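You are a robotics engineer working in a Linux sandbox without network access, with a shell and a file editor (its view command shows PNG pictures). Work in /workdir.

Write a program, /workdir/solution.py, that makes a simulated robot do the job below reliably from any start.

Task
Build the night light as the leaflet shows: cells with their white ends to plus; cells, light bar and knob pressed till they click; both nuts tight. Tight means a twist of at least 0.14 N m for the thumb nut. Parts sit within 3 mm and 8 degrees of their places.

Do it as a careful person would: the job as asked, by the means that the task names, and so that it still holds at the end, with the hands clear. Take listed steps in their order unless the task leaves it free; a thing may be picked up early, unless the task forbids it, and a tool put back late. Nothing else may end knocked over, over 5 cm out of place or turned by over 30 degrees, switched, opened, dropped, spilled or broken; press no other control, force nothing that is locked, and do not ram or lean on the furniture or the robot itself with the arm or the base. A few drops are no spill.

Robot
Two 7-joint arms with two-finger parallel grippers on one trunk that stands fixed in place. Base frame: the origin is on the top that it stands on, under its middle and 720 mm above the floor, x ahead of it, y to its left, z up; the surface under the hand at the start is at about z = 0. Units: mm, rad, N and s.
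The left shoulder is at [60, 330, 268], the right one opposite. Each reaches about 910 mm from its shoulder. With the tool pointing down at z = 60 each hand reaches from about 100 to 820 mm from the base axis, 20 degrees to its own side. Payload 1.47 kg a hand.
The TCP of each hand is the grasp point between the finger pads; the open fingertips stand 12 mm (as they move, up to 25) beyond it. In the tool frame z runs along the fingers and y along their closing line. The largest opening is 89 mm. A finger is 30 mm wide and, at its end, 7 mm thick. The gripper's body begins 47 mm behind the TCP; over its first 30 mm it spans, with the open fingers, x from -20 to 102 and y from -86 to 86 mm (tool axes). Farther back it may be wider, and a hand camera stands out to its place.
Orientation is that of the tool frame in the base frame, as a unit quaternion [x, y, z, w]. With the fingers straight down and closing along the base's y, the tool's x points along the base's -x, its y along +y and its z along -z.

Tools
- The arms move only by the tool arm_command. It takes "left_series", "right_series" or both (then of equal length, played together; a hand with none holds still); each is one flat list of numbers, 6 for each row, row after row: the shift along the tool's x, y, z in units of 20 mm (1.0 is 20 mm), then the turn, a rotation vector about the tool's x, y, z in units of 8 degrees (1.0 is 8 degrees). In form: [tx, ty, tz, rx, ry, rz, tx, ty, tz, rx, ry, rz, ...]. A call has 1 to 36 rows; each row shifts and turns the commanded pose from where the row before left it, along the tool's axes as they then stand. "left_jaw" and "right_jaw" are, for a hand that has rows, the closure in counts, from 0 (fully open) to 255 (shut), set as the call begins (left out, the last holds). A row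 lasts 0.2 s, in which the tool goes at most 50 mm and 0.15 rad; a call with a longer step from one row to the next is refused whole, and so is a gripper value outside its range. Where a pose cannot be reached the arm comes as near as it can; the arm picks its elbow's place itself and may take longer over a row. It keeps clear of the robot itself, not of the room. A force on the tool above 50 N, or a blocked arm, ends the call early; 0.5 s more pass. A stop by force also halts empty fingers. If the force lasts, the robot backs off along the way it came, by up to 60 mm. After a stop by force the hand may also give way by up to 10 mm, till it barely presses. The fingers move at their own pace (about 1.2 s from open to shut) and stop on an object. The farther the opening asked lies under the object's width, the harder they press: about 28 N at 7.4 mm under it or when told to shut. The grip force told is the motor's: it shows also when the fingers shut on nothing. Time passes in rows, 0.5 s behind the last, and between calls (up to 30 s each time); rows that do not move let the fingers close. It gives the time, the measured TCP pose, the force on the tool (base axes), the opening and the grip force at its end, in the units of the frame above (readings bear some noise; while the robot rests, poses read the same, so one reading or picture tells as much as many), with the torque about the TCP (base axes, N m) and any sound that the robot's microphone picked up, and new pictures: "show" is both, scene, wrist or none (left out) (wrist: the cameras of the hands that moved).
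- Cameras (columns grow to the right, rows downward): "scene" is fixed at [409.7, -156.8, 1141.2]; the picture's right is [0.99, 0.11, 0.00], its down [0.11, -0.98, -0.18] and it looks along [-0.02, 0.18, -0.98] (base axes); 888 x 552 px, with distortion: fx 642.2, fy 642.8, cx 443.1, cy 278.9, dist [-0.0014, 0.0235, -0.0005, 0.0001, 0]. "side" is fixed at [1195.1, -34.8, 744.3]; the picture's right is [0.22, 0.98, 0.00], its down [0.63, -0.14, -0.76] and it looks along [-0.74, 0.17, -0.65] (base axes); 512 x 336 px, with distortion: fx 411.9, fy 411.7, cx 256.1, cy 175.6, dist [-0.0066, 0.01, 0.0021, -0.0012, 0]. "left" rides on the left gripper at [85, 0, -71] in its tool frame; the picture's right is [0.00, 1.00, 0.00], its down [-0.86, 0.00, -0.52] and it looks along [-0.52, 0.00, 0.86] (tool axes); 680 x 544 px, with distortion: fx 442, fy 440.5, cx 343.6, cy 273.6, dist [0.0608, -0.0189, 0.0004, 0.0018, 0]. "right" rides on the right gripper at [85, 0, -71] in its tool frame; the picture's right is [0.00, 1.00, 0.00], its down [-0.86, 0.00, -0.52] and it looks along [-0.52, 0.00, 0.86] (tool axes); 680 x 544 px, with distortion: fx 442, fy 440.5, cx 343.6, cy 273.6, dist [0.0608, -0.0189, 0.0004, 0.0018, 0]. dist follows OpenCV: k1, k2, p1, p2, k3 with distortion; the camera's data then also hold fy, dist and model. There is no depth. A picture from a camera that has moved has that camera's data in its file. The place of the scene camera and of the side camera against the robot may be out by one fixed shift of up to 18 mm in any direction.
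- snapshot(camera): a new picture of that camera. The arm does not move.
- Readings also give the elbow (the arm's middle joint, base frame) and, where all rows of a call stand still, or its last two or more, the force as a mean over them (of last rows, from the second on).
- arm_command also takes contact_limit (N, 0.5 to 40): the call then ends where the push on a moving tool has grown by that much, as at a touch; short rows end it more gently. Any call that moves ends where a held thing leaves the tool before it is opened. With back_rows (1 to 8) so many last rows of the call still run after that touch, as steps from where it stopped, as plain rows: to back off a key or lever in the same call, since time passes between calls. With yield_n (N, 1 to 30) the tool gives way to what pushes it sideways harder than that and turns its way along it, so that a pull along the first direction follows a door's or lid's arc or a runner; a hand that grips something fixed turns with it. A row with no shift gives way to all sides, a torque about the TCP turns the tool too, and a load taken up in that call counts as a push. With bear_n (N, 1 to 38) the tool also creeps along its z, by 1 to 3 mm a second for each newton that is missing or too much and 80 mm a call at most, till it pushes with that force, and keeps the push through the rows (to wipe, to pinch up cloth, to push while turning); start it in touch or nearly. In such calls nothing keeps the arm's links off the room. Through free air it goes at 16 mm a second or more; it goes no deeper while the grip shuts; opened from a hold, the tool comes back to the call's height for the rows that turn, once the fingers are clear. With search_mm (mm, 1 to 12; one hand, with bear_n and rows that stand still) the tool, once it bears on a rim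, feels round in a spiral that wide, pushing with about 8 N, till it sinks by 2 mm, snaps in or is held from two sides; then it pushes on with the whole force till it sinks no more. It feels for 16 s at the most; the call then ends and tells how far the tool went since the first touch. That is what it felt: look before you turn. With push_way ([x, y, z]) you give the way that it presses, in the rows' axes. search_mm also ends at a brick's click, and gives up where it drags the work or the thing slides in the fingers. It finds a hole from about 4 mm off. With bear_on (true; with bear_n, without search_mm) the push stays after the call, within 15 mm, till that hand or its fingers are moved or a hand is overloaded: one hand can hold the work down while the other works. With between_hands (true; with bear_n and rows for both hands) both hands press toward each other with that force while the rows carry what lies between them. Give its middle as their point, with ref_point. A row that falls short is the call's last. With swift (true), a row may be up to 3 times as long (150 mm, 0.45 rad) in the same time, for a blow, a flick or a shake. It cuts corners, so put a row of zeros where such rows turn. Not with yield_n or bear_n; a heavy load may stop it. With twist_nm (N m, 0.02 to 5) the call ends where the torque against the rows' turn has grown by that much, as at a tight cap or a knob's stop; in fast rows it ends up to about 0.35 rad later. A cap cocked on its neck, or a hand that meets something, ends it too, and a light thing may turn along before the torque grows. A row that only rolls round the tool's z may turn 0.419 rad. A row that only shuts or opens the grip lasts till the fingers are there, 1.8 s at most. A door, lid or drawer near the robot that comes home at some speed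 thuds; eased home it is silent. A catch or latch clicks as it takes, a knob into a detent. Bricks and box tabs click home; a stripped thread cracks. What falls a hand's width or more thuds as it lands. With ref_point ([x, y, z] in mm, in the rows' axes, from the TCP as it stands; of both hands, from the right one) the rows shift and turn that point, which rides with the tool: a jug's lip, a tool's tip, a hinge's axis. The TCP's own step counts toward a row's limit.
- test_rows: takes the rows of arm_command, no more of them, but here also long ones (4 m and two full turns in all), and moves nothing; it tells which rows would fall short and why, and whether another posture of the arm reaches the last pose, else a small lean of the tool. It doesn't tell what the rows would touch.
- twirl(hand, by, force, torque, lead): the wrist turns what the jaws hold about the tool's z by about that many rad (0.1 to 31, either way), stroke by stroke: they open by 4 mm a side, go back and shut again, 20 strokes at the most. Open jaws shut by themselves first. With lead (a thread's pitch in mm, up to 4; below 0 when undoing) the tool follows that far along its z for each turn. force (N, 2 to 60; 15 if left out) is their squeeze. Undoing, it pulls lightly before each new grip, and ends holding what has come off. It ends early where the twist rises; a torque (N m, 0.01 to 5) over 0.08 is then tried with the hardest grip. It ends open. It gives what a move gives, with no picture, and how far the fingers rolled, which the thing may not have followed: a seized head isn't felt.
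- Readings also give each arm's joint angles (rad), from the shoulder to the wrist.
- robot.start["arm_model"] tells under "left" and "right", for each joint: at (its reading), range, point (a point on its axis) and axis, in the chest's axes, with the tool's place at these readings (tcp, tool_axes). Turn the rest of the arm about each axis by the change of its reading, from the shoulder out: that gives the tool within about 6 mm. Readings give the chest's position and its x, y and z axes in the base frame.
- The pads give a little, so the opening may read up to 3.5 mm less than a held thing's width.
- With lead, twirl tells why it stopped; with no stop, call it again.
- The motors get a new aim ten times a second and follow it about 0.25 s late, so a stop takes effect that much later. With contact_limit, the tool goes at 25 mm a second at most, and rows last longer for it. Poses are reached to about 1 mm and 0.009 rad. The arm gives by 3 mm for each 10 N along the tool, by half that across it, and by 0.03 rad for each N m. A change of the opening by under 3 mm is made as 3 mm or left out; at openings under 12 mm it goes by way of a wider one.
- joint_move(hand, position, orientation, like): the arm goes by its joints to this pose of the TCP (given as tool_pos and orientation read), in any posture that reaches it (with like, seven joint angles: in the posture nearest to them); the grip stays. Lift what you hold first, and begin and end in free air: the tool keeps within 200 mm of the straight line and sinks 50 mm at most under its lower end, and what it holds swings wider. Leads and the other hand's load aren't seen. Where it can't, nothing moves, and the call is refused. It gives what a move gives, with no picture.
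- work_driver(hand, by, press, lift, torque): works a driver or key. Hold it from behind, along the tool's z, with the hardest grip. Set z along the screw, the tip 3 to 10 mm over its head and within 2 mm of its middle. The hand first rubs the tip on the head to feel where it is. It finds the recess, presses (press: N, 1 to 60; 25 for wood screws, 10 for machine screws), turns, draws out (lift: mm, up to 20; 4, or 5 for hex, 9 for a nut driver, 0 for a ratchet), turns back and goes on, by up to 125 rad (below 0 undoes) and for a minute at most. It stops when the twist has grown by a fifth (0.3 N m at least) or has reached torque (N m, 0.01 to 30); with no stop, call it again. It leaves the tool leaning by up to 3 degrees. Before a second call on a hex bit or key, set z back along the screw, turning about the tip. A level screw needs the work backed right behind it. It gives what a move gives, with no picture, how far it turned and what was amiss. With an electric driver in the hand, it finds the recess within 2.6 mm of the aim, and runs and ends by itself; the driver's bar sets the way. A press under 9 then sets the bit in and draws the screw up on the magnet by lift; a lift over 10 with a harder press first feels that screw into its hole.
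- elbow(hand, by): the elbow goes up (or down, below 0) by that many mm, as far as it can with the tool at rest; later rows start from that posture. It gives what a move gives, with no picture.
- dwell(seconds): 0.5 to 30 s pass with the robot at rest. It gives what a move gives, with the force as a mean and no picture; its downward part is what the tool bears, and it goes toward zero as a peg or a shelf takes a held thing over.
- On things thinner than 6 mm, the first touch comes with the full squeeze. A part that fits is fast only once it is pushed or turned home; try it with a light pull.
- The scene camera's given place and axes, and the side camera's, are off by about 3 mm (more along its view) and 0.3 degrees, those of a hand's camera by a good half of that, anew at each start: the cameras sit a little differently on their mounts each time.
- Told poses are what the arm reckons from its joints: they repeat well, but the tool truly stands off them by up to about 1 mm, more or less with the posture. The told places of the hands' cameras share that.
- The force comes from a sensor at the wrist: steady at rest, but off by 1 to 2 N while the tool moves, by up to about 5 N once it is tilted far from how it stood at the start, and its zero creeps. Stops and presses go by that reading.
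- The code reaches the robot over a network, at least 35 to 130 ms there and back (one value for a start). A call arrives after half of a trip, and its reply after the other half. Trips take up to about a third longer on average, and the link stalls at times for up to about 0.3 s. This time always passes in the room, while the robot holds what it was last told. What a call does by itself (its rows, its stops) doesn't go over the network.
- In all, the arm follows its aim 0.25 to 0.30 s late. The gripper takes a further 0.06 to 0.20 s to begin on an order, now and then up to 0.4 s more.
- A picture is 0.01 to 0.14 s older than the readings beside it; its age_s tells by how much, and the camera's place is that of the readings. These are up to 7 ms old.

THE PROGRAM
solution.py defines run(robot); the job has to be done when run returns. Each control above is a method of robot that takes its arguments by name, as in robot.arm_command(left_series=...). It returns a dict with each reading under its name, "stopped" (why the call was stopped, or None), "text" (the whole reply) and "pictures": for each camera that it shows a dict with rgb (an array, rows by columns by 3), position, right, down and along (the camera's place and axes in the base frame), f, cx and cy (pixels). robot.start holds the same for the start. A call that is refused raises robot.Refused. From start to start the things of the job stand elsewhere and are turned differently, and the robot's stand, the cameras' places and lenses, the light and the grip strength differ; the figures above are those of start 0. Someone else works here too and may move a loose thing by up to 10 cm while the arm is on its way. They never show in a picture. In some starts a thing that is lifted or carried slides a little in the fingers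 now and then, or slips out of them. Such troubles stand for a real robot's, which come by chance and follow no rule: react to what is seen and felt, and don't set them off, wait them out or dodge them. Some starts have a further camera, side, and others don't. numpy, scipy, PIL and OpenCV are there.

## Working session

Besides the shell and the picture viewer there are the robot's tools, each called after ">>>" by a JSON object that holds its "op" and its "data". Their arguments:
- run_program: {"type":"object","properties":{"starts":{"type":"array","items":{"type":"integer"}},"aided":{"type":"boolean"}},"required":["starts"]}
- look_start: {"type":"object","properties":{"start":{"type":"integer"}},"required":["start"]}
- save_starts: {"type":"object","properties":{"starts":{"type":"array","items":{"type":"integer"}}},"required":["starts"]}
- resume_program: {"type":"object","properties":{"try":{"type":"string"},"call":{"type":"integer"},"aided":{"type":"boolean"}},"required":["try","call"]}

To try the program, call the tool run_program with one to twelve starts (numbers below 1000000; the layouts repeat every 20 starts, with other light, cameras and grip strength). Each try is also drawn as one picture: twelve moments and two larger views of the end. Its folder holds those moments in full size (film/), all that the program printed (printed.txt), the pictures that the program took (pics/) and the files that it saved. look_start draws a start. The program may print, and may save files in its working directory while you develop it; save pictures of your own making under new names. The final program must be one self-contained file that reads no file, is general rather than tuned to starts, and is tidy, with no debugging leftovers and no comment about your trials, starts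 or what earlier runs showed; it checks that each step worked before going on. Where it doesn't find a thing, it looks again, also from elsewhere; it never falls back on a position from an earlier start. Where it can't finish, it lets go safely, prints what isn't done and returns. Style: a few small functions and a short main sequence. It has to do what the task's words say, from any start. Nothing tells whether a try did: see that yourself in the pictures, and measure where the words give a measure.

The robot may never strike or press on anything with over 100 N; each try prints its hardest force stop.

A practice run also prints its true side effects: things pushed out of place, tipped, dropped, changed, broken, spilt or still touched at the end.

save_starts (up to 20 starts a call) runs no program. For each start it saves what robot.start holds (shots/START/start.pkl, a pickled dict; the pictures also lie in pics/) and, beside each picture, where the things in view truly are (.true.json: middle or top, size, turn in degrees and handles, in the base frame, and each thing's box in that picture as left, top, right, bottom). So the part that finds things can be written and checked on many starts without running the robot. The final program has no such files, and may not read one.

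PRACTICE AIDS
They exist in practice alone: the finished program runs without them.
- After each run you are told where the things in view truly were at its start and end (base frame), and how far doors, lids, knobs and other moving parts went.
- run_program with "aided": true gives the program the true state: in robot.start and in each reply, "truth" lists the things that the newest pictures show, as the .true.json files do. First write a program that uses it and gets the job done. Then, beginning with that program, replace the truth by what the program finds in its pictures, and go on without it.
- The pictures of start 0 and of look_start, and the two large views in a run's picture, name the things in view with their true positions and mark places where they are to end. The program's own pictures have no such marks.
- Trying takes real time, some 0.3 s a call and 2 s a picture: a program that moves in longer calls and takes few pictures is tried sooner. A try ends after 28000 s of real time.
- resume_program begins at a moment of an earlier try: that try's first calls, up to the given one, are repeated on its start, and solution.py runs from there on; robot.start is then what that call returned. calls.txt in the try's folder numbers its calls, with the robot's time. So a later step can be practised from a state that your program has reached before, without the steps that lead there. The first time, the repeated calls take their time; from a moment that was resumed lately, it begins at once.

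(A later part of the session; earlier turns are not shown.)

```bash
cd /workdir; cat src/c_vision.py src/d_arm.py
```

```text
# ------------------------------------------------------------------------------------------------------------ vision

SURE, LIKELY, FAINT = 0.6, 0.45, 0.35  # shares of an outline that lie on edges
GLARE = 250
WORK_AREA = (40, 820), (-500, 500)
SHADES = {  # each is higher on a thing of that colour than around it
    "white": lambda r, g, b: np.minimum(np.minimum(r, g), b),
    "dark": lambda r, g, b: -np.maximum(np.maximum(r, g), b),
    "grey": lambda r, g, b: b - r,
    "blue": lambda r, g, b: b - r,
    "wood": lambda r, g, b: r - (g + b) / 2,
    "green": lambda r, g, b: g - r,
    "yellow": lambda r, g, b: 0.6 * (r + g - b),
}
HUES = {  # each is well above 1 on a thing of that colour
    "blue": lambda r, g, b: b / np.maximum(r, g),
    "green": lambda r, g, b: g / np.maximum(r, b),
    "yellow": lambda r, g, b: np.minimum(r, g) / b,
}


class View:
    """A picture of a hand's camera, with the camera's frame and the hand that shows in it."""

    def __init__(self, picture, frame, hand):
        self.rgb, self.frame, self.hand, self.shades = picture["rgb"], frame, hand, {}
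        self.focus = picture["f"]
        self.lens = np.array([[picture["f"], 0, picture["cx"]], [0, picture["fy"], picture["cy"]], [0, 0, 1]])
        self.distortion = np.array(picture["dist"], float)

    @property
    def eye(self):
        return self.frame[:3, 3]

    def move(self, correction):
        self.frame = correction @ self.frame
        self.hand = [Thing(part.kind, correction @ part.frame) for part in self.hand]

    def shade(self, name):
        """The picture in one shade, freed of distortion."""
        if name not in self.shades:
            image = cv2.GaussianBlur(SHADES[name](*cv2.split(self.rgb.astype(np.float32))), (0, 0), 0.6)
            maps = cv2.initUndistortRectifyMap(self.lens, self.distortion, None, self.lens, image.shape[::-1], 5)
            self.shades[name] = cv2.remap(image, *maps, cv2.INTER_CUBIC, borderValue=np.nan)
        return self.shades[name]

    def project(self, points):
        """The pixels of points, and their depths."""
        scaled = (points - self.eye) @ self.frame[:3, :3] @ self.lens.T
        return scaled[..., :2] / np.maximum(scaled[..., 2:], 1), scaled[..., 2]

    def shows(self, points, border=0):
        pixels, depths = self.project(points)
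        return (depths > 20) & ((pixels > border) & (pixels < np.array(self.rgb.shape[1::-1]) - border)).all(-1)


def sample(image, pixels):
    return cv2.remap(image, pixels.astype(np.float32), None, cv2.INTER_LINEAR, borderValue=np.nan)


def in_line(view, thing, other):
    """Whether the other thing may cover this one in the view, or show right behind it."""
    rays = np.array([thing.middle, other.middle]) - view.eye
    ranges = norm(rays, axis=1)
    widths = np.arcsin(np.minimum(np.array([thing.kind.radius, other.kind.radius]) / ranges, 1))
    return widths[1] > 1.5 or np.arccos(np.clip(rays[0] @ rays[1] / ranges.prod(), -1, 1)) < widths.sum()


def outline(view, thing, others):
    """The thing's edge points that stand out in the view, with the outward normal across the line of sight at each."""
    kind, eye = thing.kind, thing.local(view.eye)
    rays = kind.points - eye
    on_rim = ((kind.face_a * rays).sum(1) > 0) != ((kind.face_b * rays).sum(1) > 0)
    index = np.flatnonzero(on_rim & (kind.point_shades != "None") & view.shows(apply(thing.frame, kind.points), 12))
    rays = rays[index] / norm(rays[index], axis=1)[:, None]
    normals = np.cross(rays, kind.along[index])
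    lengthwise = norm(normals, axis=1)
    normals *= (np.sign((normals * (kind.face_a + kind.face_b)[index]).sum(1)) / (lengthwise + 1e-9))[:, None]
    points, rays, normals = apply(thing.frame, kind.points[index]), *(np.array([rays, normals]) @ thing.frame[:3, :3].T)
    clear, shades = lengthwise > 0.3, kind.point_shades[index]
    if kind is BAR and len(index):
        clear &= (shades == "white") | (sample(view.shade("white"), view.project(points[None])[0])[0] < GLARE)
    for other in [thing, *(other for other in others if in_line(view, thing, other))]:
        eye, unsure = other.local(view.eye), other in view.hand or (other.kind in PANELS and other is not thing)
        clear &= ~other.kind.crossed(eye, other.local(points - 2 * rays), 1 if unsure else -0.3)
        for shade in set(shades) & set(other.kind.shades):
            chosen = shades == shade
            behind = other.local((points + 1.2 * normals + 150 * rays)[chosen])
            clear[chosen] &= ~other.kind.crossed(eye, behind, 0, other.kind.shades == shade)
    return index[clear], points[clear], normals[clear]


def find_edges(view, thing, others, reach):
    """For each outline point, the plane through the eye and the nearest edge of its shade, within reach mm.

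    Rows hold the point in the thing's frame, the plane, the edge's strength (0 to 1) and the size of a pixel there.
    """
    index, points, normals = outline(view, thing, others)
    if not len(index):
        return np.zeros((0, 9))
    pixels, depths = view.project(points)
    across = (normals @ view.frame[:3, :3])[:, :2]
    across /= norm(across, axis=1)[:, None]
    span = max(2.0, reach * view.focus / np.median(depths))
    offsets = np.arange(-np.ceil(span) - 1.5, np.ceil(span) + 1.6, 0.5)
    profiles, shades = np.zeros((len(index), len(offsets))), thing.kind.point_shades[index]
    for shade in set(shades):
        chosen = shades == shade
        profiles[chosen] = sample(view.shade(shade), pixels[chosen, None] + offsets[:, None] * across[chosen, None])
    falls, offsets = np.nan_to_num(profiles[:, :-4] - profiles[:, 4:]), offsets[2:-2]
    peaks = falls[:, 1:-1] * (falls[:, 1:-1] >= np.maximum(falls[:, :-2], falls[:, 2:]))
    best = 1 + (peaks * np.exp(-0.5 * (offsets[1:-1] / span) ** 2)).argmax(1)
    before, fall, after = np.take_along_axis(falls, best[:, None] + (-1, 0, 1), 1).T
    offset = offsets[best] + 0.5 * np.clip((before - after) / np.minimum(2 * (before - 2 * fall + after), -1e-6), -1, 1)
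    strength = np.clip((fall - 3) / 12, 0, 1) * (fall >= np.maximum(before, after))
    lines = np.column_stack([across, -(across * pixels).sum(1) - offset]) @ view.lens @ view.frame[:3, :3].T
    lines /= norm(lines, axis=1)[:, None]
    return np.column_stack([thing.kind.points[index], lines, -lines @ view.eye, strength, depths / view.focus])


def stiffness(shifts, turns, frame=np.eye(4)):
    """The weight of a belief about a frame, from how far it may be off along and about the axes of a frame."""
    axes = np.kron(np.eye(2), frame[:3, :3])
    return axes @ np.diag(1 / np.square([*shifts, *turns])) @ axes.T


def fit_shape(kind, guess, belief, views, others, reaches):
    """The frame near the guess at which the kind's outline lies on edges, and the share of the outline that does."""
    frame = guess
    for reach in reaches:
        edges = np.vstack([find_edges(view, Thing(kind, frame), [*others, *view.hand], reach) for view in views])
        normals, strength, noise = edges[:, 3:6], edges[:, 7], np.hypot(0.6 * edges[:, 8], 0.2)
        for _ in range(4):
            points = apply(frame, edges[:, :3])
            misses = (points * normals).sum(1) + edges[:, 6]
            weights = strength / (1 + (misses / np.maximum(reach / 2, noise)) ** 2) ** 2 / (3 * noise) ** 2
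            rates = np.hstack([normals, np.cross(points - frame[:3, 3], normals)])
            drift = np.r_[(frame - guess)[:3, 3], turn_of(frame @ inv(guess))]
            step = np.linalg.solve(belief + rates.T * weights @ rates, -belief @ drift - rates.T @ (weights * misses))
            frame = moved(frame, step[:3], step[3:])
    return frame, (strength * np.exp(-0.25 * (misses / noise) ** 2)).sum() / (len(edges) + 5)


def fit(kind, guess, belief, views, others, reaches=(3, 1.5, 0.8)):
    """The best fit of the outlines that the kind may show in this attitude: shiny upright walls mirror the table."""
    shapes = [BAR, BAR_BACK] if kind is BAR and guess[2, 2] < -0.8 else [kind]
    if kind is NUT and guess[2, 2] < 0.8:
        shapes = [LYING_NUT if guess[2, 2] > -0.8 else OVERTURNED_NUT]
    return max((fit_shape(shape, guess, belief, views, others, reaches) for shape in shapes), key=second)


def mask_of(view, kind, others):
    """An image that is NaN where the view shows the robot, or a known thing that could be taken for the kind."""
    mask = np.zeros(view.rgb.shape[:2], np.float32)
    for other in [*others, *view.hand]:
        for shade, corners in zip(other.kind.shades, other.kind.corners):
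            pixels, depths = view.project(apply(other.frame, corners))
            if depths.min() > 5 and (shade == kind.slices[0][0] or other.kind.name in ("hand", "leaflet", "robot")):
                hull = cv2.convexHull(np.int32(pixels))
                cv2.polylines(cv2.fillConvexPoly(mask, hull, np.nan), [hull], True, np.nan, 5)
    return mask


def contrast_pairs(kind, shade, plane):
    """Pairs of points in a plane through the kind, one just inside and one just outside its solids of that shade."""
    span = np.arange(-1.6 * kind.radius - 10, 1.6 * kind.radius + 10, kind.step)
    points = apply(plane, grid(span, span, [0]))
    inside = (kind.outside(points)[:, kind.shades == shade].min(1) < 0.1).reshape(len(span), -1)
    depths, nearest = distance_transform_edt(binary_dilation(inside), return_indices=True)
    points, chosen = points.reshape(len(span), -1, 3), inside & (depths < 4.5)
    return np.random.default_rng(0).permutation(np.stack([points[chosen], points[tuple(nearest)][chosen]], 1))[:60]


def likely_places(kind, level, views, others, count):
    """The upright frames on the table over which the kind's outline, at that level, shows the most contrast."""
    step, masks = kind.step, [mask_of(view, kind, others) for view in views]
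    border = int(1.6 * kind.radius / step) + 8
    xs, ys = (np.arange(low - border * step, high + border * step, step) for low, high in WORK_AREA)

    @lru_cache(None)
    def layer(shade, height):
        places = grid(xs, ys, [height]).reshape(len(xs), len(ys), 3)
        seen = np.array([sample(view.shade(shade) + mask, view.project(places)[0]) for view, mask in zip(views, masks)])
        mean = cv2.divide(np.nansum(seen, 0), np.isfinite(seen).sum(0, np.float32))
        return np.maximum(mean, np.nanpercentile(mean, 90)) if kind is KNOB else mean

    def shifted(shade, point):
        row, column, tier = np.round(point / (step, step, 2 * step)).astype(int) + (border, border, 0)
        return layer(shade, 2 * step * tier)[row:row + len(xs) - 2 * border, column:column + len(ys) - 2 * border]

    yaws = np.linspace(0, 2 * pi, 1 if kind in (KNOB, NUT) else 48, endpoint=False)
    scores = np.zeros((len(yaws), len(xs) - 2 * border, len(ys) - 2 * border), np.float32)
    for shade, plane in kind.slices:
        pairs = contrast_pairs(kind, shade, plane)
        for score, yaw in zip(scores, yaws):
            for inner, outer in apply(pose((0, 0, level), (0, 0, yaw)), pairs):
                score += cv2.patchNaNs(shifted(shade, inner) - shifted(shade, outer), 0).clip(-40, 40) / len(pairs)
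    best, found = scores.max(0), []
    for board in (other for other in others if other.kind is BOARD):
        places = board.local(grid(xs[border:-border], ys[border:-border], [0]))
        best[(abs(places[:, :2]) > BOARD.half[:2] + 200).any(1).reshape(best.shape)] = -99
    for _ in range(count):
        row, column = np.unravel_index(best.argmax(), best.shape)
        found.append(pose((xs[row + border], ys[column + border], 0), (0, 0, yaws[scores[:, row, column].argmax()])))
        cv2.circle(best, (int(column), int(row)), 4, -99, -1)
    return found


def tumbled(kind, places, views, others, seed):
    """The frame near these places, turned any way, in which the kind shows the most contrast along its outline."""
    (shade, plane), dice, count = kind.slices[0], np.random.default_rng(seed), 3000
    images = [view.shade(shade) + mask_of(view, kind, others) for view in views]
    inner, outer = (contrast_pairs(kind, shade, plane) - kind.middle).transpose(1, 0, 2)
    turns = Rotation.random(count, random_state=seed)
    middles = np.resize([apply(place, kind.middle) for place in places], (count, 3))
    for spread in np.geomspace(1, 0.04, 14):
        turns = Rotation.from_rotvec(dice.normal(0, 0.4 * spread, (count, 3))) * turns
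        middles = middles + dice.normal(0, 20 * spread, (count, 3))
        pairs = np.vstack([inner * (1 - spread * dice.random((len(inner), 1))), outer + 2 * spread * (outer - inner)])
        points = middles[:, None] + pairs @ turns.as_matrix().transpose(0, 2, 1)
        seen = np.array([np.split(sample(image, view.project(points)[0]), 2, 1) for view, image in zip(views, images)])
        scores = np.nan_to_num(seen[:, 0] - seen[:, 1]).clip(-40, 40).mean((0, 2)) + points[..., 2].min(1).clip(max=0)
        best = np.resize(np.argsort(-scores)[:int(30 + 300 * spread)], count)
        turns, middles = turns[best], middles[best]
    return pose(middles[0], turns[0].as_rotvec()) @ pose(-kind.middle)


def is_possible(thing, other):
    """Whether the thing can be there beside the other one: not the same, not sunk in, nor small and half inside it."""
    if other.kind is thing.kind and norm(thing.middle - other.middle) < 10:
        return False
    gaps = other.kind.outside(other.local(thing.middle[None]))[0]
    if other.kind in (TABLE, BOARD) and (thing.room_to(other, 0) < -6 or gaps[0] < -1):
        return False
    if other.kind.name == "base" and other.kind.outside(other.local(thing.surface))[:, 0].min() < -3.5:
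        return thing.kind not in PARTS
    return thing.kind not in SMALL or gaps[other.kind.shades != "None"].min(initial=99) > 3


def shows_hue(thing, views):
    """Whether the thing, if it is of a bright colour, shows that in one view at least."""
    kind, shade = thing.kind, thing.kind.slices[0][0]
    inside = [0.7 * corners + 0.3 * corners.mean(0) for own, corners in zip(kind.shades, kind.corners) if own == shade]
    colours = (sample(view.rgb, view.project(apply(thing.frame, [np.vstack(inside)]))[0]) for view in views)
    return shade not in HUES or any(np.percentile(HUES[shade](*colour.T + 1.0), 60) > 1.13 for colour in colours)


def shows_pegs(bar, views):
    """Whether the views show pegs near the light bar's ends, as they do when it lies upside down."""
    height = 10 + 5 * np.sign(bar.frame[2, 2])
    spots = apply(bar.frame, [grid(x + np.arange(-2, 3), np.arange(-2, 3), [height]) for x in (-63, 63)])
    shades = np.vstack([sample(view.shade("white"), view.project(spots)[0]) for view in views])
    return np.nansum(np.sign(0.75 * shades.max(1) - shades.min(1))) > 0


def settle(kind, guesses, views, others, reaches):
    """The best fit from these guesses, as a thing, and its support. The first guess is trusted a little more."""
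    def tried(guess, play=kind.play, bonus=0.0, reaches=reaches):
        belief = stiffness((20, 20, play[0]), (*play[1:], 0.3), pose(turn=(0, 0, yaw_of(guess))))
        frame, support = fit(kind, guess, belief, views, others, reaches)
        thing, fallen = Thing(kind, frame), lean_of(frame) > 1
        support *= all(is_possible(thing, other) for other in others)
        support *= any(thing.room_to(other, 12) < 12 for other in others) and shows_hue(thing, views)
        support *= kind is not BAR or abs(frame[2, 2]) < 0.8 or shows_pegs(thing, views) == fallen
        return support + bonus - 0.04 * (kind in (COVER, BAR) and fallen), thing, support

    trusted = [tried(guesses[0], bonus=0.03, reaches=some) for some in (reaches[-2:], reaches)]
    best = max(*trusted, *map(tried, guesses[1:]), key=first)
    if kind in PARTS:
        best = max(best, tried(best[1].frame, LOOSELY, -0.05), key=first)
        for _ in range(2):
            best = max([best, *(tried(best[1].frame @ twin) for twin in LOOK_ALIKES.get(kind, ()))], key=first)
    return best[1:]


def floor_under(point, boards):
    return BOARD_TOP * any((abs(board.local(point)[:2]) < BOARD.half[:2] + 1).all() for board in boards)


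def search(kind, views, others):
    """Things of this kind that the views seem to show, each with its support, the best first.

    A part that does not show clearly on the table or the board is also sought on top of things, and turned any way.
    """
    def in_doubt():
        return kind in PARTS and max(map(second, found)) < SURE + 0.05

    def try_at(place, floor):
        if kind in (COVER, *PANELS) and place[:3, 0] @ boards[0].frame[:3, 0] < 0:
            place = place @ HALF_TURN
        places.append(raised(place, floor))
        found.append(settle(kind, [places[-1] @ rest for rest in kind.rests], views, others, reaches))

    found, places, boards = [], [], [other for other in others if other.kind is BOARD]
    reaches = (2 * kind.step, kind.step, 2, 1)
    if kind in PANELS:
        found.append(settle(kind, [boards[0].frame @ STANDS[PANELS.index(kind)]], views, others, reaches))
    for rank, place in enumerate(likely_places(kind, kind.level, views, others, 14)):
        if rank < 6 or in_doubt():
            try_at(place, floor_under(apply(place, kind.middle), boards))
    for floor in (28, 53):
        for place in likely_places(kind, floor, views, others, 3) if in_doubt() else ():
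            try_at(place, floor)
    for seed in range(4):
        if in_doubt():
            found.append(settle(kind, [tumbled(kind, places, views, others, seed)], views, others, reaches))
    return sorted(found, key=second, reverse=True)


def hole_vote(knob, views):
    """Above 0 where the views show a hole in the knob's underside or none in its top; below 0 the other way round."""
    vote = 0
    for view, (height, side) in product(views, ((0, -1), (16, 1))):
        eye = knob.local(view.eye) - (0, 0, height)
        if side * eye[2] > 0.25 * norm(eye):
            rings = apply(knob.frame, [drum(radius, height, height) for radius in (1, 2, 3, 5)])
            shades = sample(view.shade("dark"), view.project(rings)[0])
            vote += side * np.nan_to_num(0.1 - min(abs(np.diff(shades, axis=0) / np.median(shades)).mean(), 0.2))
    return vote


def align(views, board, others):
    """Shifts each view so that all agree on where the board is."""
    belief = stiffness((3, 3, 0.01), (1e-4, 1e-4, 0.003))
    seen = [fit(BOARD, board.frame, belief, [view], others, (8, 5, 3, 2))[0] for view in views]
    board.frame = moved(board.frame, np.mean([frame - board.frame for frame in seen], 0)[:3, 3])
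    for view, frame in zip(views, seen):
        view.move(board.frame @ inv(frame))


# -------------------------------------------------------------------------------------------------------------- arms

CAMERA = pose((85, 0, -70.5), (0, -0.5433, 0)) @ pose(turn=(0, 0, pi / 2))
JOINT_GIVE = 1e-3 / np.array([1500, 1500, 1000, 1000, 1000, 800, 800])
TOOL_GIVE = np.diag([0.15, 0.15, 0.3])
ROW_UNITS = np.repeat([20, np.radians(8)], 3)
STILL = np.zeros(6)
LINK_RADIUS = 55


class Trouble(Exception):
    """A step did not work out."""


class Arm:
    """An arm with its gripper and camera. aim is the pose that it was last told; grasp, the held part's in the tool."""

    def __init__(self, robot, side):
        self.robot, self.side, self.inward = robot, side, 1 if side == "right" else -1
        self.model = {key: np.array(value, float) for key, value in robot.start["arm_model"][side].items()}
        self.chest = pose(robot.start["chest position"])
        self.shoulder = apply(self.chest, self.model["point"][0])
        self.flange = pose(self.model["tcp"], Rotation.from_matrix(self.model["tool_axes"].T).as_rotvec())
        self.camera, self.clicks, self.zero = CAMERA, 0, np.zeros(3)
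        self.held = self.grasp = self.taken_at = None
        self.read(robot.start)
        self.aim, self.parking = self.tool, downward((260, -470 * self.inward, 420), -0.6 * self.inward)
        self.parked_joints = self.solve(self.parking, self.rough_joints(self.parking, 1.2))
        self.parked_links = self.links(self.parked_joints)

    def chain(self, joints):
        """The joints' points and axes, and the tool's frame, at these angles."""
        frame, points, axes = self.chest, [], []
        for point, axis, angle in zip(self.model["point"], self.model["axis"], joints - self.model["at"]):
            points.append(apply(frame, point))
            axes.append(frame[:3, :3] @ axis)
            frame = frame @ pose(point, axis * angle) @ pose(-point)
        return np.array(points), np.array(axes), frame @ self.flange

    def rough_joints(self, goal, swing):
        """Joint angles that roughly point the arm at the goal, with the shoulder swung inward by so much."""
        offset = goal[:3, 3] - 250 * goal[:3, 2] - self.shoulder
        bearing = np.arctan2(offset[1], offset[0])
        return np.array([self.inward * bearing + swing, 0.2, -swing, 2, 0, 1, self.inward * (bearing - yaw_of(goal))])

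    def solve(self, goal, like):
        """The joint angles that reach the goal, like the given ones and with the same first angle, or None."""
        joints = like.copy()
        for _ in range(25):
            points, axes, tool = self.chain(joints)
            error = np.r_[(goal - tool)[:3, 3] / 300, turn_of(goal @ inv(tool))]
            if norm(error) < 1e-3:
                joints[6] = (joints[6] + pi) % (2 * pi) - pi
                low, high = self.model["range"].T
                return joints if np.minimum(joints - low, high - joints).min() > 0.12 and joints[3] > 0.7 else None
            rates = np.hstack([np.cross(axes, tool[:3, 3] - points) / 300, axes])[1:]
            step = np.linalg.solve(rates @ rates.T + 1e-3 * np.eye(6), rates @ error)
            joints[1:] += step / max(1, norm(step) / 0.7)
        return None

    def lifted(self, tool, joints, floor):
        """Postures like the given one that have the tool higher and higher up, and above the floor, or drawn back."""
        lifts = np.unique(np.maximum((0, 40, 90, 160, 240, 330), floor - tool[2, 3]))
        postures = [self.solve(raised(tool, lift), joints) if lift else joints for lift in lifts]
        return [posture for posture in (*postures, self.solve(tool @ pose((0, 0, -90)), joints)) if posture is not None]

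    def nudged(self, joints, dice):
        return np.clip(joints + dice.normal(0, 0.35, 7), *(self.model["range"] + (0.2, -0.2)).T)

    def links(self, joints):
        """The middles of balls of LINK_RADIUS that cover the arm from the shoulder to the wrist."""
        points, axes, _ = self.chain(joints)
        shoulder, elbow, wrist = points[[1, 3, 5]]
        housing = shoulder + 70 * self.inward * axes[1]
        return np.vstack([np.linspace(housing, points[2], 5), np.linspace(elbow, wrist, 6),
                          *(points[n] + np.outer((-45, 45), axes[n]) for n in (3, 5))])

    def hand(self, tool, gap=None):
        """The gripper, and what it holds, with the tool at this frame."""
        held = [Thing(self.held.kind, tool @ self.grasp)] if self.held else []
        return [Thing(hand_kind(round(self.gap if gap is None else gap)), tool), *held]

    def read(self, reply):
        """Takes in a reply, and tells whether the call was stopped."""
        turn = Rotation.from_quat(reply[self.side + "_orientation"]).as_rotvec()
        self.reply, self.tool = reply, pose(reply[self.side + "_tool_pos"], turn)
        self.joints, self.force, self.moment, self.gap = (
            np.array(reply[self.side + key]) for key in ("_joint angles", "_ft_force", "_moment", "_finger_gap"))
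        self.gap, self.clicks = float(self.gap), self.clicks + reply["text"].count("snap")
        if reply["stopped"]:
            self.aim = self.tool
        if self.held and "left the tool" in str(reply["stopped"]):
            lost, self.held = self.held, None
            lost.frame = raised(self.tool @ self.grasp, (self.taken_at - self.tool)[2, 3])
            raise Trouble(f"the {lost.kind.name} slipped out of the fingers")
        return bool(reply["stopped"])

    def send(self, rows, gap=None, **options):
        """Plays rows of shifts in mm and turns in rad."""
        if gap is not None:
            options[self.side + "_jaw"] = round(255 * (1 - min(gap / OPEN, 1)))
        series = (np.array(rows) / ROW_UNITS).ravel().tolist()
        return any(self.read(self.robot.arm_command(**{self.side + "_series": series[n:n + 216]}, **options))
                   for n in range(0, len(series), 216))

    def move(self, goal, step=10, **options):
        """Moves the tool straight to the goal, so many mm a row, and tells whether it was stopped."""
        change, self.aim = inv(self.aim) @ goal, goal
        count = int(max(norm(change[:3, 3]) / step, norm(turn_of(change)) / 0.1)) + 1
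        shift, turn = change[:3, 3] / count, turn_of(change) / count
        return self.send([np.r_[apply(pose(turn=-n * turn), shift), turn] for n in range(count)] + [STILL], **options)

    def swing(self, joints, goal):
        """Goes by the joints to the goal in that posture, or else straight if near. Tells whether it was stopped."""
        place, orientation = goal[:3, 3].tolist(), Rotation.from_matrix(goal[:3, :3]).as_quat().tolist()
        try:
            reply = self.robot.joint_move(hand=self.side, position=place, orientation=orientation, like=joints.tolist())
        except self.robot.Refused:
            if abs(joints - self.joints).max() > 0.6:
                raise Trouble("the arm found no way")
            return self.move(goal)
        self.aim = goal
        return self.read(reply)

    def look(self):
        self.send([STILL], show="wrist")
        picture = self.reply["pictures"][self.side]
        axes = np.column_stack([picture[key] for key in ("right", "down", "along")]) @ CAMERA[:3, :3].T
        self.tool = pose(self.tool[:3, 3], Rotation.from_matrix(axes).as_rotvec())
        return View(picture, self.tool @ self.camera, self.hand(self.tool))

    def grip(self, gap):
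        self.send([STILL], gap)

    def reach(self, goal):
        """Moves to a goal close by through free air, and takes out what the arm lags behind."""
        if self.move(goal, contact_limit=8):
            raise Trouble("something is in the way")
        for _ in range(3):
            miss = (goal - self.tool)[:3, 3]
            if norm(miss) > 4:
                raise Trouble("the arm fell short")
            if norm(miss[:2]) > 0.45:
                self.move(moved(self.aim, 0.7 * miss))
        self.zero = self.force

    def touch(self, shift):
        """Moves slowly by the shift, and tells whether the tool met something."""
        return self.move(moved(self.aim, shift), 2, contact_limit=4)

    def push(self, force):
        """Bears straight down with this force, allowing for how the arm gives."""
        points, axes, tool = self.chain(self.joints)
        rates = np.cross(axes, tool[:3, 3] - points)
        give = rates.T * JOINT_GIVE @ rates + tool[:3, :3] @ TOOL_GIVE @ tool[:3, :3].T
        self.move(moved(self.aim, give @ np.clip(self.force - self.zero - (0, 0, force), -10, 40)), 1.5)

    def roll(self, angle, step=0.4, **options):
        """Turns the tool about its own axis, and tells whether it was stopped."""
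        count, self.aim = int(abs(angle) / step) + 1, self.aim @ pose(turn=(0, 0, angle))
        return self.send([(0, 0, 0, 0, 0, angle / count)] * count, **options)

    def calibrate(self, views):
        """Corrects the camera's place on the hand from where the open fingers show in these views."""
        tools = [view.hand[0].frame for view in views]
        for view, tool in zip(views, tools):
            view.frame, view.hand = CAMERA, []
        fingers, _ = fit(OPEN_FINGERS, np.eye(4), stiffness((3, 3, 3), (1e-5,) * 3), views, [], (5, 4, 3, 2, 1, 0.6))
        self.camera = moved(CAMERA, -fingers[:3, 3])
        for view, tool in zip(views, tools):
            view.frame, view.hand = tool @ self.camera, self.hand(tool)
```

```bash
cd /workdir; cat src/e_bench.py
```

```text
# ------------------------------------------------------------------------------------------------------------- bench

SURVEY_TURNS = (0, 0.5, -0.5)
SURVEY_SPOTS = [(230, 130, 430), (520, 150, 380)]


class Bench:
    """The two arms, the things known to be on the table, and the parts among them that are built onto the base."""

    def __init__(self, robot):
        self.arms = [Arm(robot, "right"), Arm(robot, "left")]
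        self.things, self.built = [Thing(TABLE), Thing(STAND), Thing(BERTH), Thing(UNSEEN)], []
        self.out, self.board, self.base = self.arms[1], None, None
        self.setbacks, self.dice = 0, np.random.default_rng(0)

    def whim(self):
        """A random cost that grows with the setbacks, so that what failed is not tried the same way again."""
        return self.dice.random() * min(self.setbacks, 3)

    def others(self, *things):
        """The things on the table but these."""
        return [thing for thing in self.things if thing not in (*things, *(arm.held for arm in self.arms))]

    def loose(self, kind):
        return [thing for thing in self.others(*self.built) if thing.kind is kind]

    def room(self, parts, limit, *ignored):
        """How far the parts are from the things on the table, up to the limit."""
        for part, thing in product(parts, self.others(*ignored)):
            limit = part.room_to(thing, limit)
        return limit

    def partner(self, arm):
        return self.arms[arm is self.arms[0]]

    def link_room(self, arm, joints, other_links=None):
        """How far the arm's links are from the tall things and from the other arm's, which is parked if not told."""
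        tall = [thing.surface for thing in self.things if thing.kind in (STAND, LEAFLET, UNSEEN)]
        links, other_links = arm.links(joints), self.partner(arm).parked_links if other_links is None else other_links
        return min(cdist(links, np.vstack(tall)).min(), cdist(links, other_links).min() - LINK_RADIUS) - LINK_RADIUS

    def posture(self, arm, tool):
        """Joint angles that reach the tool frame with the links clear, or None."""
        best, most, far = None, 8, norm(apply(tool, (0, 0, -250)) - arm.shoulder) > 550
        for swing in (0, 0.3, 0.6, 0.9, 1.2, -0.3, -0.6):
            joints = arm.solve(tool, arm.rough_joints(tool, swing))
            room = -1 if joints is None else self.link_room(arm, joints)
            if room > most:
                best, most = joints, room
            if most > 35 or (far and best is None and joints is None and swing > 0):
                break
        return best

    def strain(self, arm, tool, lift=90):
        """The cost of reaching the tool frame: for a stretched or folded elbow, a wound-up wrist and near obstacles."""
        joints = self.posture(arm, tool)
        if joints is None or arm.solve(raised(tool, lift), joints) is None:
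            return np.inf
        cramped = max(0, 35 - self.link_room(arm, joints))
        return 5 * max(0, 1.5 - joints[3]) + 10 * max(0, joints[3] - 2.8) + abs(joints[6]) / 5 + cramped / 6

    def rooms(self, arm, joints):
        """How far the hand and the links are from everything in this posture, with the other arm where it is now."""
        hand, other = arm.hand(arm.chain(joints)[2]), self.partner(arm)
        limit = min(part.room_to(thing, 15) for part, thing in product(hand, other.hand(other.tool)))
        return np.array([self.room(hand, limit), self.link_room(arm, joints, other.links(other.joints))])

    def is_clear(self, arm, route, margins):
        legs = sorted(zip(route, route[1:]), key=lambda leg: -norm(leg[1] - leg[0]))
        return all((self.rooms(arm, joints) >= margins).all() for start, end in legs
                   for joints in np.linspace(start, end, int(abs(end - start).max() / 0.06) + 3)[1:-1])

    def route(self, arm, goal):
        """Postures that lead to the goal clear of everything: up, across and down, or else by some posture aside."""
        start, end = arm.joints, arm.parked_joints if goal is arm.parking else self.posture(arm, goal)
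        if end is None:
            raise Trouble("a pose is out of reach")
        hang = 10 + abs(arm.grasp[2, 3]) if arm.held and arm.held.kind in PANELS else 0
        floor = 100 + hang if norm((goal - arm.tool)[:2, 3]) > 80 else 0
        ups, downs = arm.lifted(arm.tool, start, floor), arm.lifted(goal, end, floor)
        pairs = sorted(product(range(len(ups)), range(len(downs))), key=sum)
        routes = [[start, ups[up], downs[down], end] for up, down in pairs]
        detours = [[start, up, arm.nudged((up + down) / 2, self.dice), down, end] for _, up, down, _ in routes * 8]
        rooms = np.minimum(self.rooms(arm, start), self.rooms(arm, end))
        for wanted, route in [*product((15, 6), routes), *product([10], detours)]:
            if self.is_clear(arm, route, np.minimum(np.minimum(rooms, 1.3 * rooms), wanted) - 2):
                return route
        raise Trouble("no clear way was found")

    def follow(self, arm, goal):
        route = self.route(arm, goal)
        steps = [joints for start, end in zip(route, route[1:]) if start is not end
                 for joints in np.linspace(start, end, int(abs(end - start)[:6].max() / 0.8) + 2)[1:]]
        for joints in steps:
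            if arm.swing(joints, goal if joints is steps[-1] else arm.chain(joints)[2]):
                raise Trouble("the arm was stopped on its way")

    def park(self):
        if self.out:
            self.follow(self.out, self.out.parking)
        self.out = None

    def travel(self, arm, goal):
        """Takes the tool to the goal, with the other arm out of the way."""
        if self.out is not arm:
            self.park()
        self.out = arm
        self.follow(arm, goal)

    def look_from(self, arm, tool):
        self.travel(arm, tool)
        if arm.gap < OPEN - 1:
            arm.grip(OPEN)
        return arm.look()

    def survey(self, turn=0.0):
        """Views of the whole table from high up, by the cameras of the empty hands."""
        views = []
        for arm in (arm for arm in self.arms if not arm.held):
            own = []
            for x, y, z in SURVEY_SPOTS:
                tool = downward((x + 40 * abs(turn), -y * arm.inward, z), turn * arm.inward, 0.54)
                own.append(self.look_from(arm, tool))
            if arm.camera is CAMERA:
                arm.calibrate(own)
            views += own
        return views

    def find_fixtures(self):
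        """Surveys the table, and again from elsewhere till the board and the leaflet show. Returns the views."""
        views, known = [], self.things[:-1]
        for turn in SURVEY_TURNS:
            views += self.survey(turn)
            found = [board for board, support in search(BOARD, views, known)[:1] if support > FAINT]
            if found:
                align(views, found[0], known)
                found += [leaflet for leaflet, support in search(LEAFLET, views, known + found)[:1] if support > FAINT]
            if len(found) == 2:
                break
        if not found:
            raise Trouble("the board was not found")
        self.board, self.things = found[0], known + found
        return views

    def take_stock(self):
        """Finds the base and all parts, and looks closer at those that are in doubt."""
        for arm in self.arms:
            arm.move(raised(arm.tool, max(0, 380 - arm.tool[2, 3])), 30)
        views, supports = self.find_fixtures(), {}
        for kind in (BASE, *PARTS):
            thing, supports[thing] = search(kind, views, self.things)[0]
            self.things.append(thing)
        if not self.loose(LEAFLET) and min(supports.values()) < FAINT:
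            self.things.append(Thing(UNSEEN))
            raise Trouble("the leaflet is not standing and may be lying on parts that do not show")
        self.base = self.loose(BASE)[0]
        self.locate(self.base)
        for part in (thing for thing in supports if thing.kind in PARTS and supports[thing] < SURE):
            try:
                self.locate(part)
            except Trouble:
                self.things.remove(part)

    def next_part(self, kind):
        """The topmost loose part of this kind. One that has not been seen so far is searched for again."""
        if not self.loose(kind):
            self.things.append(search(kind, self.survey(), self.things)[0][0])
        return max(self.loose(kind), key=lambda thing: thing.middle[2])

    def build_in(self, thing):
        """Notes that the part is in its place. With the cover on, the base hides what is under it."""
        self.built.append(thing)
        if thing.kind is COVER:
            self.things, self.built, self.base.kind = self.others(*self.built), [], COVERED_BASE

    def viewpoint(self, thing, earlier):
        """The best arm and tool frame for a close look at the thing, from another side than the earlier views."""
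        options = []
        for arm, extra, tilt, yaw in product(self.arms, (0, 70, 150), (0, -0.3, 0.3), np.arange(12) * pi / 6):
            distance = 150 + thing.kind.radius + extra
            tool = downward(thing.middle, yaw, tilt) @ pose(-apply(CAMERA, (0, 0, distance)))
            alike = max([0, *(abs(view.frame[:3, 0] @ tool[:3, 1] + 0.1) for view in earlier)])
            way = 2 * (arm is not self.out) + angle_between(arm.tool, tool) / 3
            cost = extra / 70 + 2 * abs(tilt) + 6 * alike + way + self.whim()
            options += [] if arm.held else [(cost, arm, tool)]
        best = (99, None, None)
        for cost, arm, tool in sorted(options, key=first):
            if cost < best[0] and self.room(arm.hand(tool, OPEN), 20) >= 20:
                eye, points = apply(tool, CAMERA[:3, 3]), thing.surface[::7]
                hidden = np.any([other.kind.crossed(other.local(eye), other.local(points), -1)
                                 for other in self.others(thing, self.base, *self.built)], 0)
                best = min(best, (cost + 6 * hidden.mean() + self.strain(arm, tool, 50) / 2, arm, tool), key=first)
        if best[1] is None:
            raise Trouble(f"the {thing.kind.name} cannot be looked at")
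        return best[1:]

    def look_at(self, thing, views):
        return [*views, self.look_from(*self.viewpoint(thing, views))]

    def on_base(self, thing):
        return (abs(self.base.local(thing.middle)[:2]) < BASE.half[:2]).all() and thing.kind in PARTS

    def shift(self, thing, frame):
        """Notes that the thing is at this frame. All that is on the base goes along with it."""
        change = frame @ inv(thing.frame)
        for part in [thing, *filter(self.on_base, self.others() if thing is self.base else ())]:
            part.frame = change @ part.frame

    def refit(self, thing, views, guesses=(), reaches=(5, 3, 1.5, 0.8)):
        """Measures the thing anew, and tells whether the views show it."""
        if thing in (self.board, self.base):
            self.shift(thing, pose((*thing.frame[:2, 3], thing.kind.level), (0, 0, yaw_of(thing.frame))))
        kind, others = thing.kind, self.others(thing)
        found, support = settle(kind, [thing.frame, *guesses], views, others, reaches)
        if guesses and support < SURE:
            guesses = [tumbled(kind, [thing.frame], views, others, seed) for seed in range(3)]
            found, support = settle(kind, [found.frame, *guesses], views, others, reaches)
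        if kind is KNOB and hole_vote(found, views) < 0:
            found, support = settle(KNOB, [found.frame @ KNOB_FLIP], views, others, reaches)
        if kind in SMALL:
            found.frame = levelled(found.frame, kind.middle, 0 if kind is CELL else 2)
        if support > LIKELY:
            self.shift(thing, found.frame)
        return support > LIKELY

    def rest_guesses(self, thing):
        """Other ways in which a part may lie on its spot, at its height or on what is under it."""
        floor, flips = floor_under(thing.middle, [self.board]), BOTH_WAYS[:1 + (thing.kind is CELL)]
        spot = pose((0, 0, floor), (0, 0, np.arctan2(thing.frame[1, 0], thing.frame[0, 0])))
        rests = [spot @ flip @ rest for rest in thing.kind.rests for flip in flips]
        return [moved(rest, (thing.middle - apply(rest, thing.kind.middle)) * (1, 1, kept))
                for rest in rests for kept in (1, 0) if thing is not self.base]

    def measure(self, thing):
        """Looks at the thing and its neighbours from two sides or more; returns the views, and whether they show it."""
        views = self.look_at(thing, self.look_at(thing, []))
        for other in self.others(thing, *self.built):
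            if other.kind in (BOARD, self.base.kind, BAR, CELL, KNOB) and other.room_to(thing, 30) < 30:
                self.refit(other, views)
        seen = self.refit(thing, views, self.rest_guesses(thing))
        if seen and thing.kind in (KNOB, NUT) and lean_of(thing.frame) > 0.25:
            views = self.look_at(thing, self.look_at(thing, views))
            seen = self.refit(thing, views, self.rest_guesses(thing))
        return views, seen

    def locate(self, thing):
        """Measures the thing; where it is not seen, searches for it nearby and then all over the table."""
        views, seen = self.measure(thing)
        if not seen and self.on_base(thing):
            self.locate(self.base)
            views, seen = self.measure(thing)
        for turn in () if seen else (None, *SURVEY_TURNS[::-1]):
            views, tried = views if turn is None else self.survey(turn), []
            others = self.others(thing, *(self.built if thing is self.base else ()))
            for found, support in search(thing.kind, views, others):
                if support > FAINT and all(norm(found.middle - place) > 15 for place in tried):
                    tried.append(found.middle)
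                    self.shift(thing, found.frame)
                    if self.measure(thing)[1]:
                        return
        if not seen:
            raise Trouble(f"the {thing.kind.name} was not found")
```

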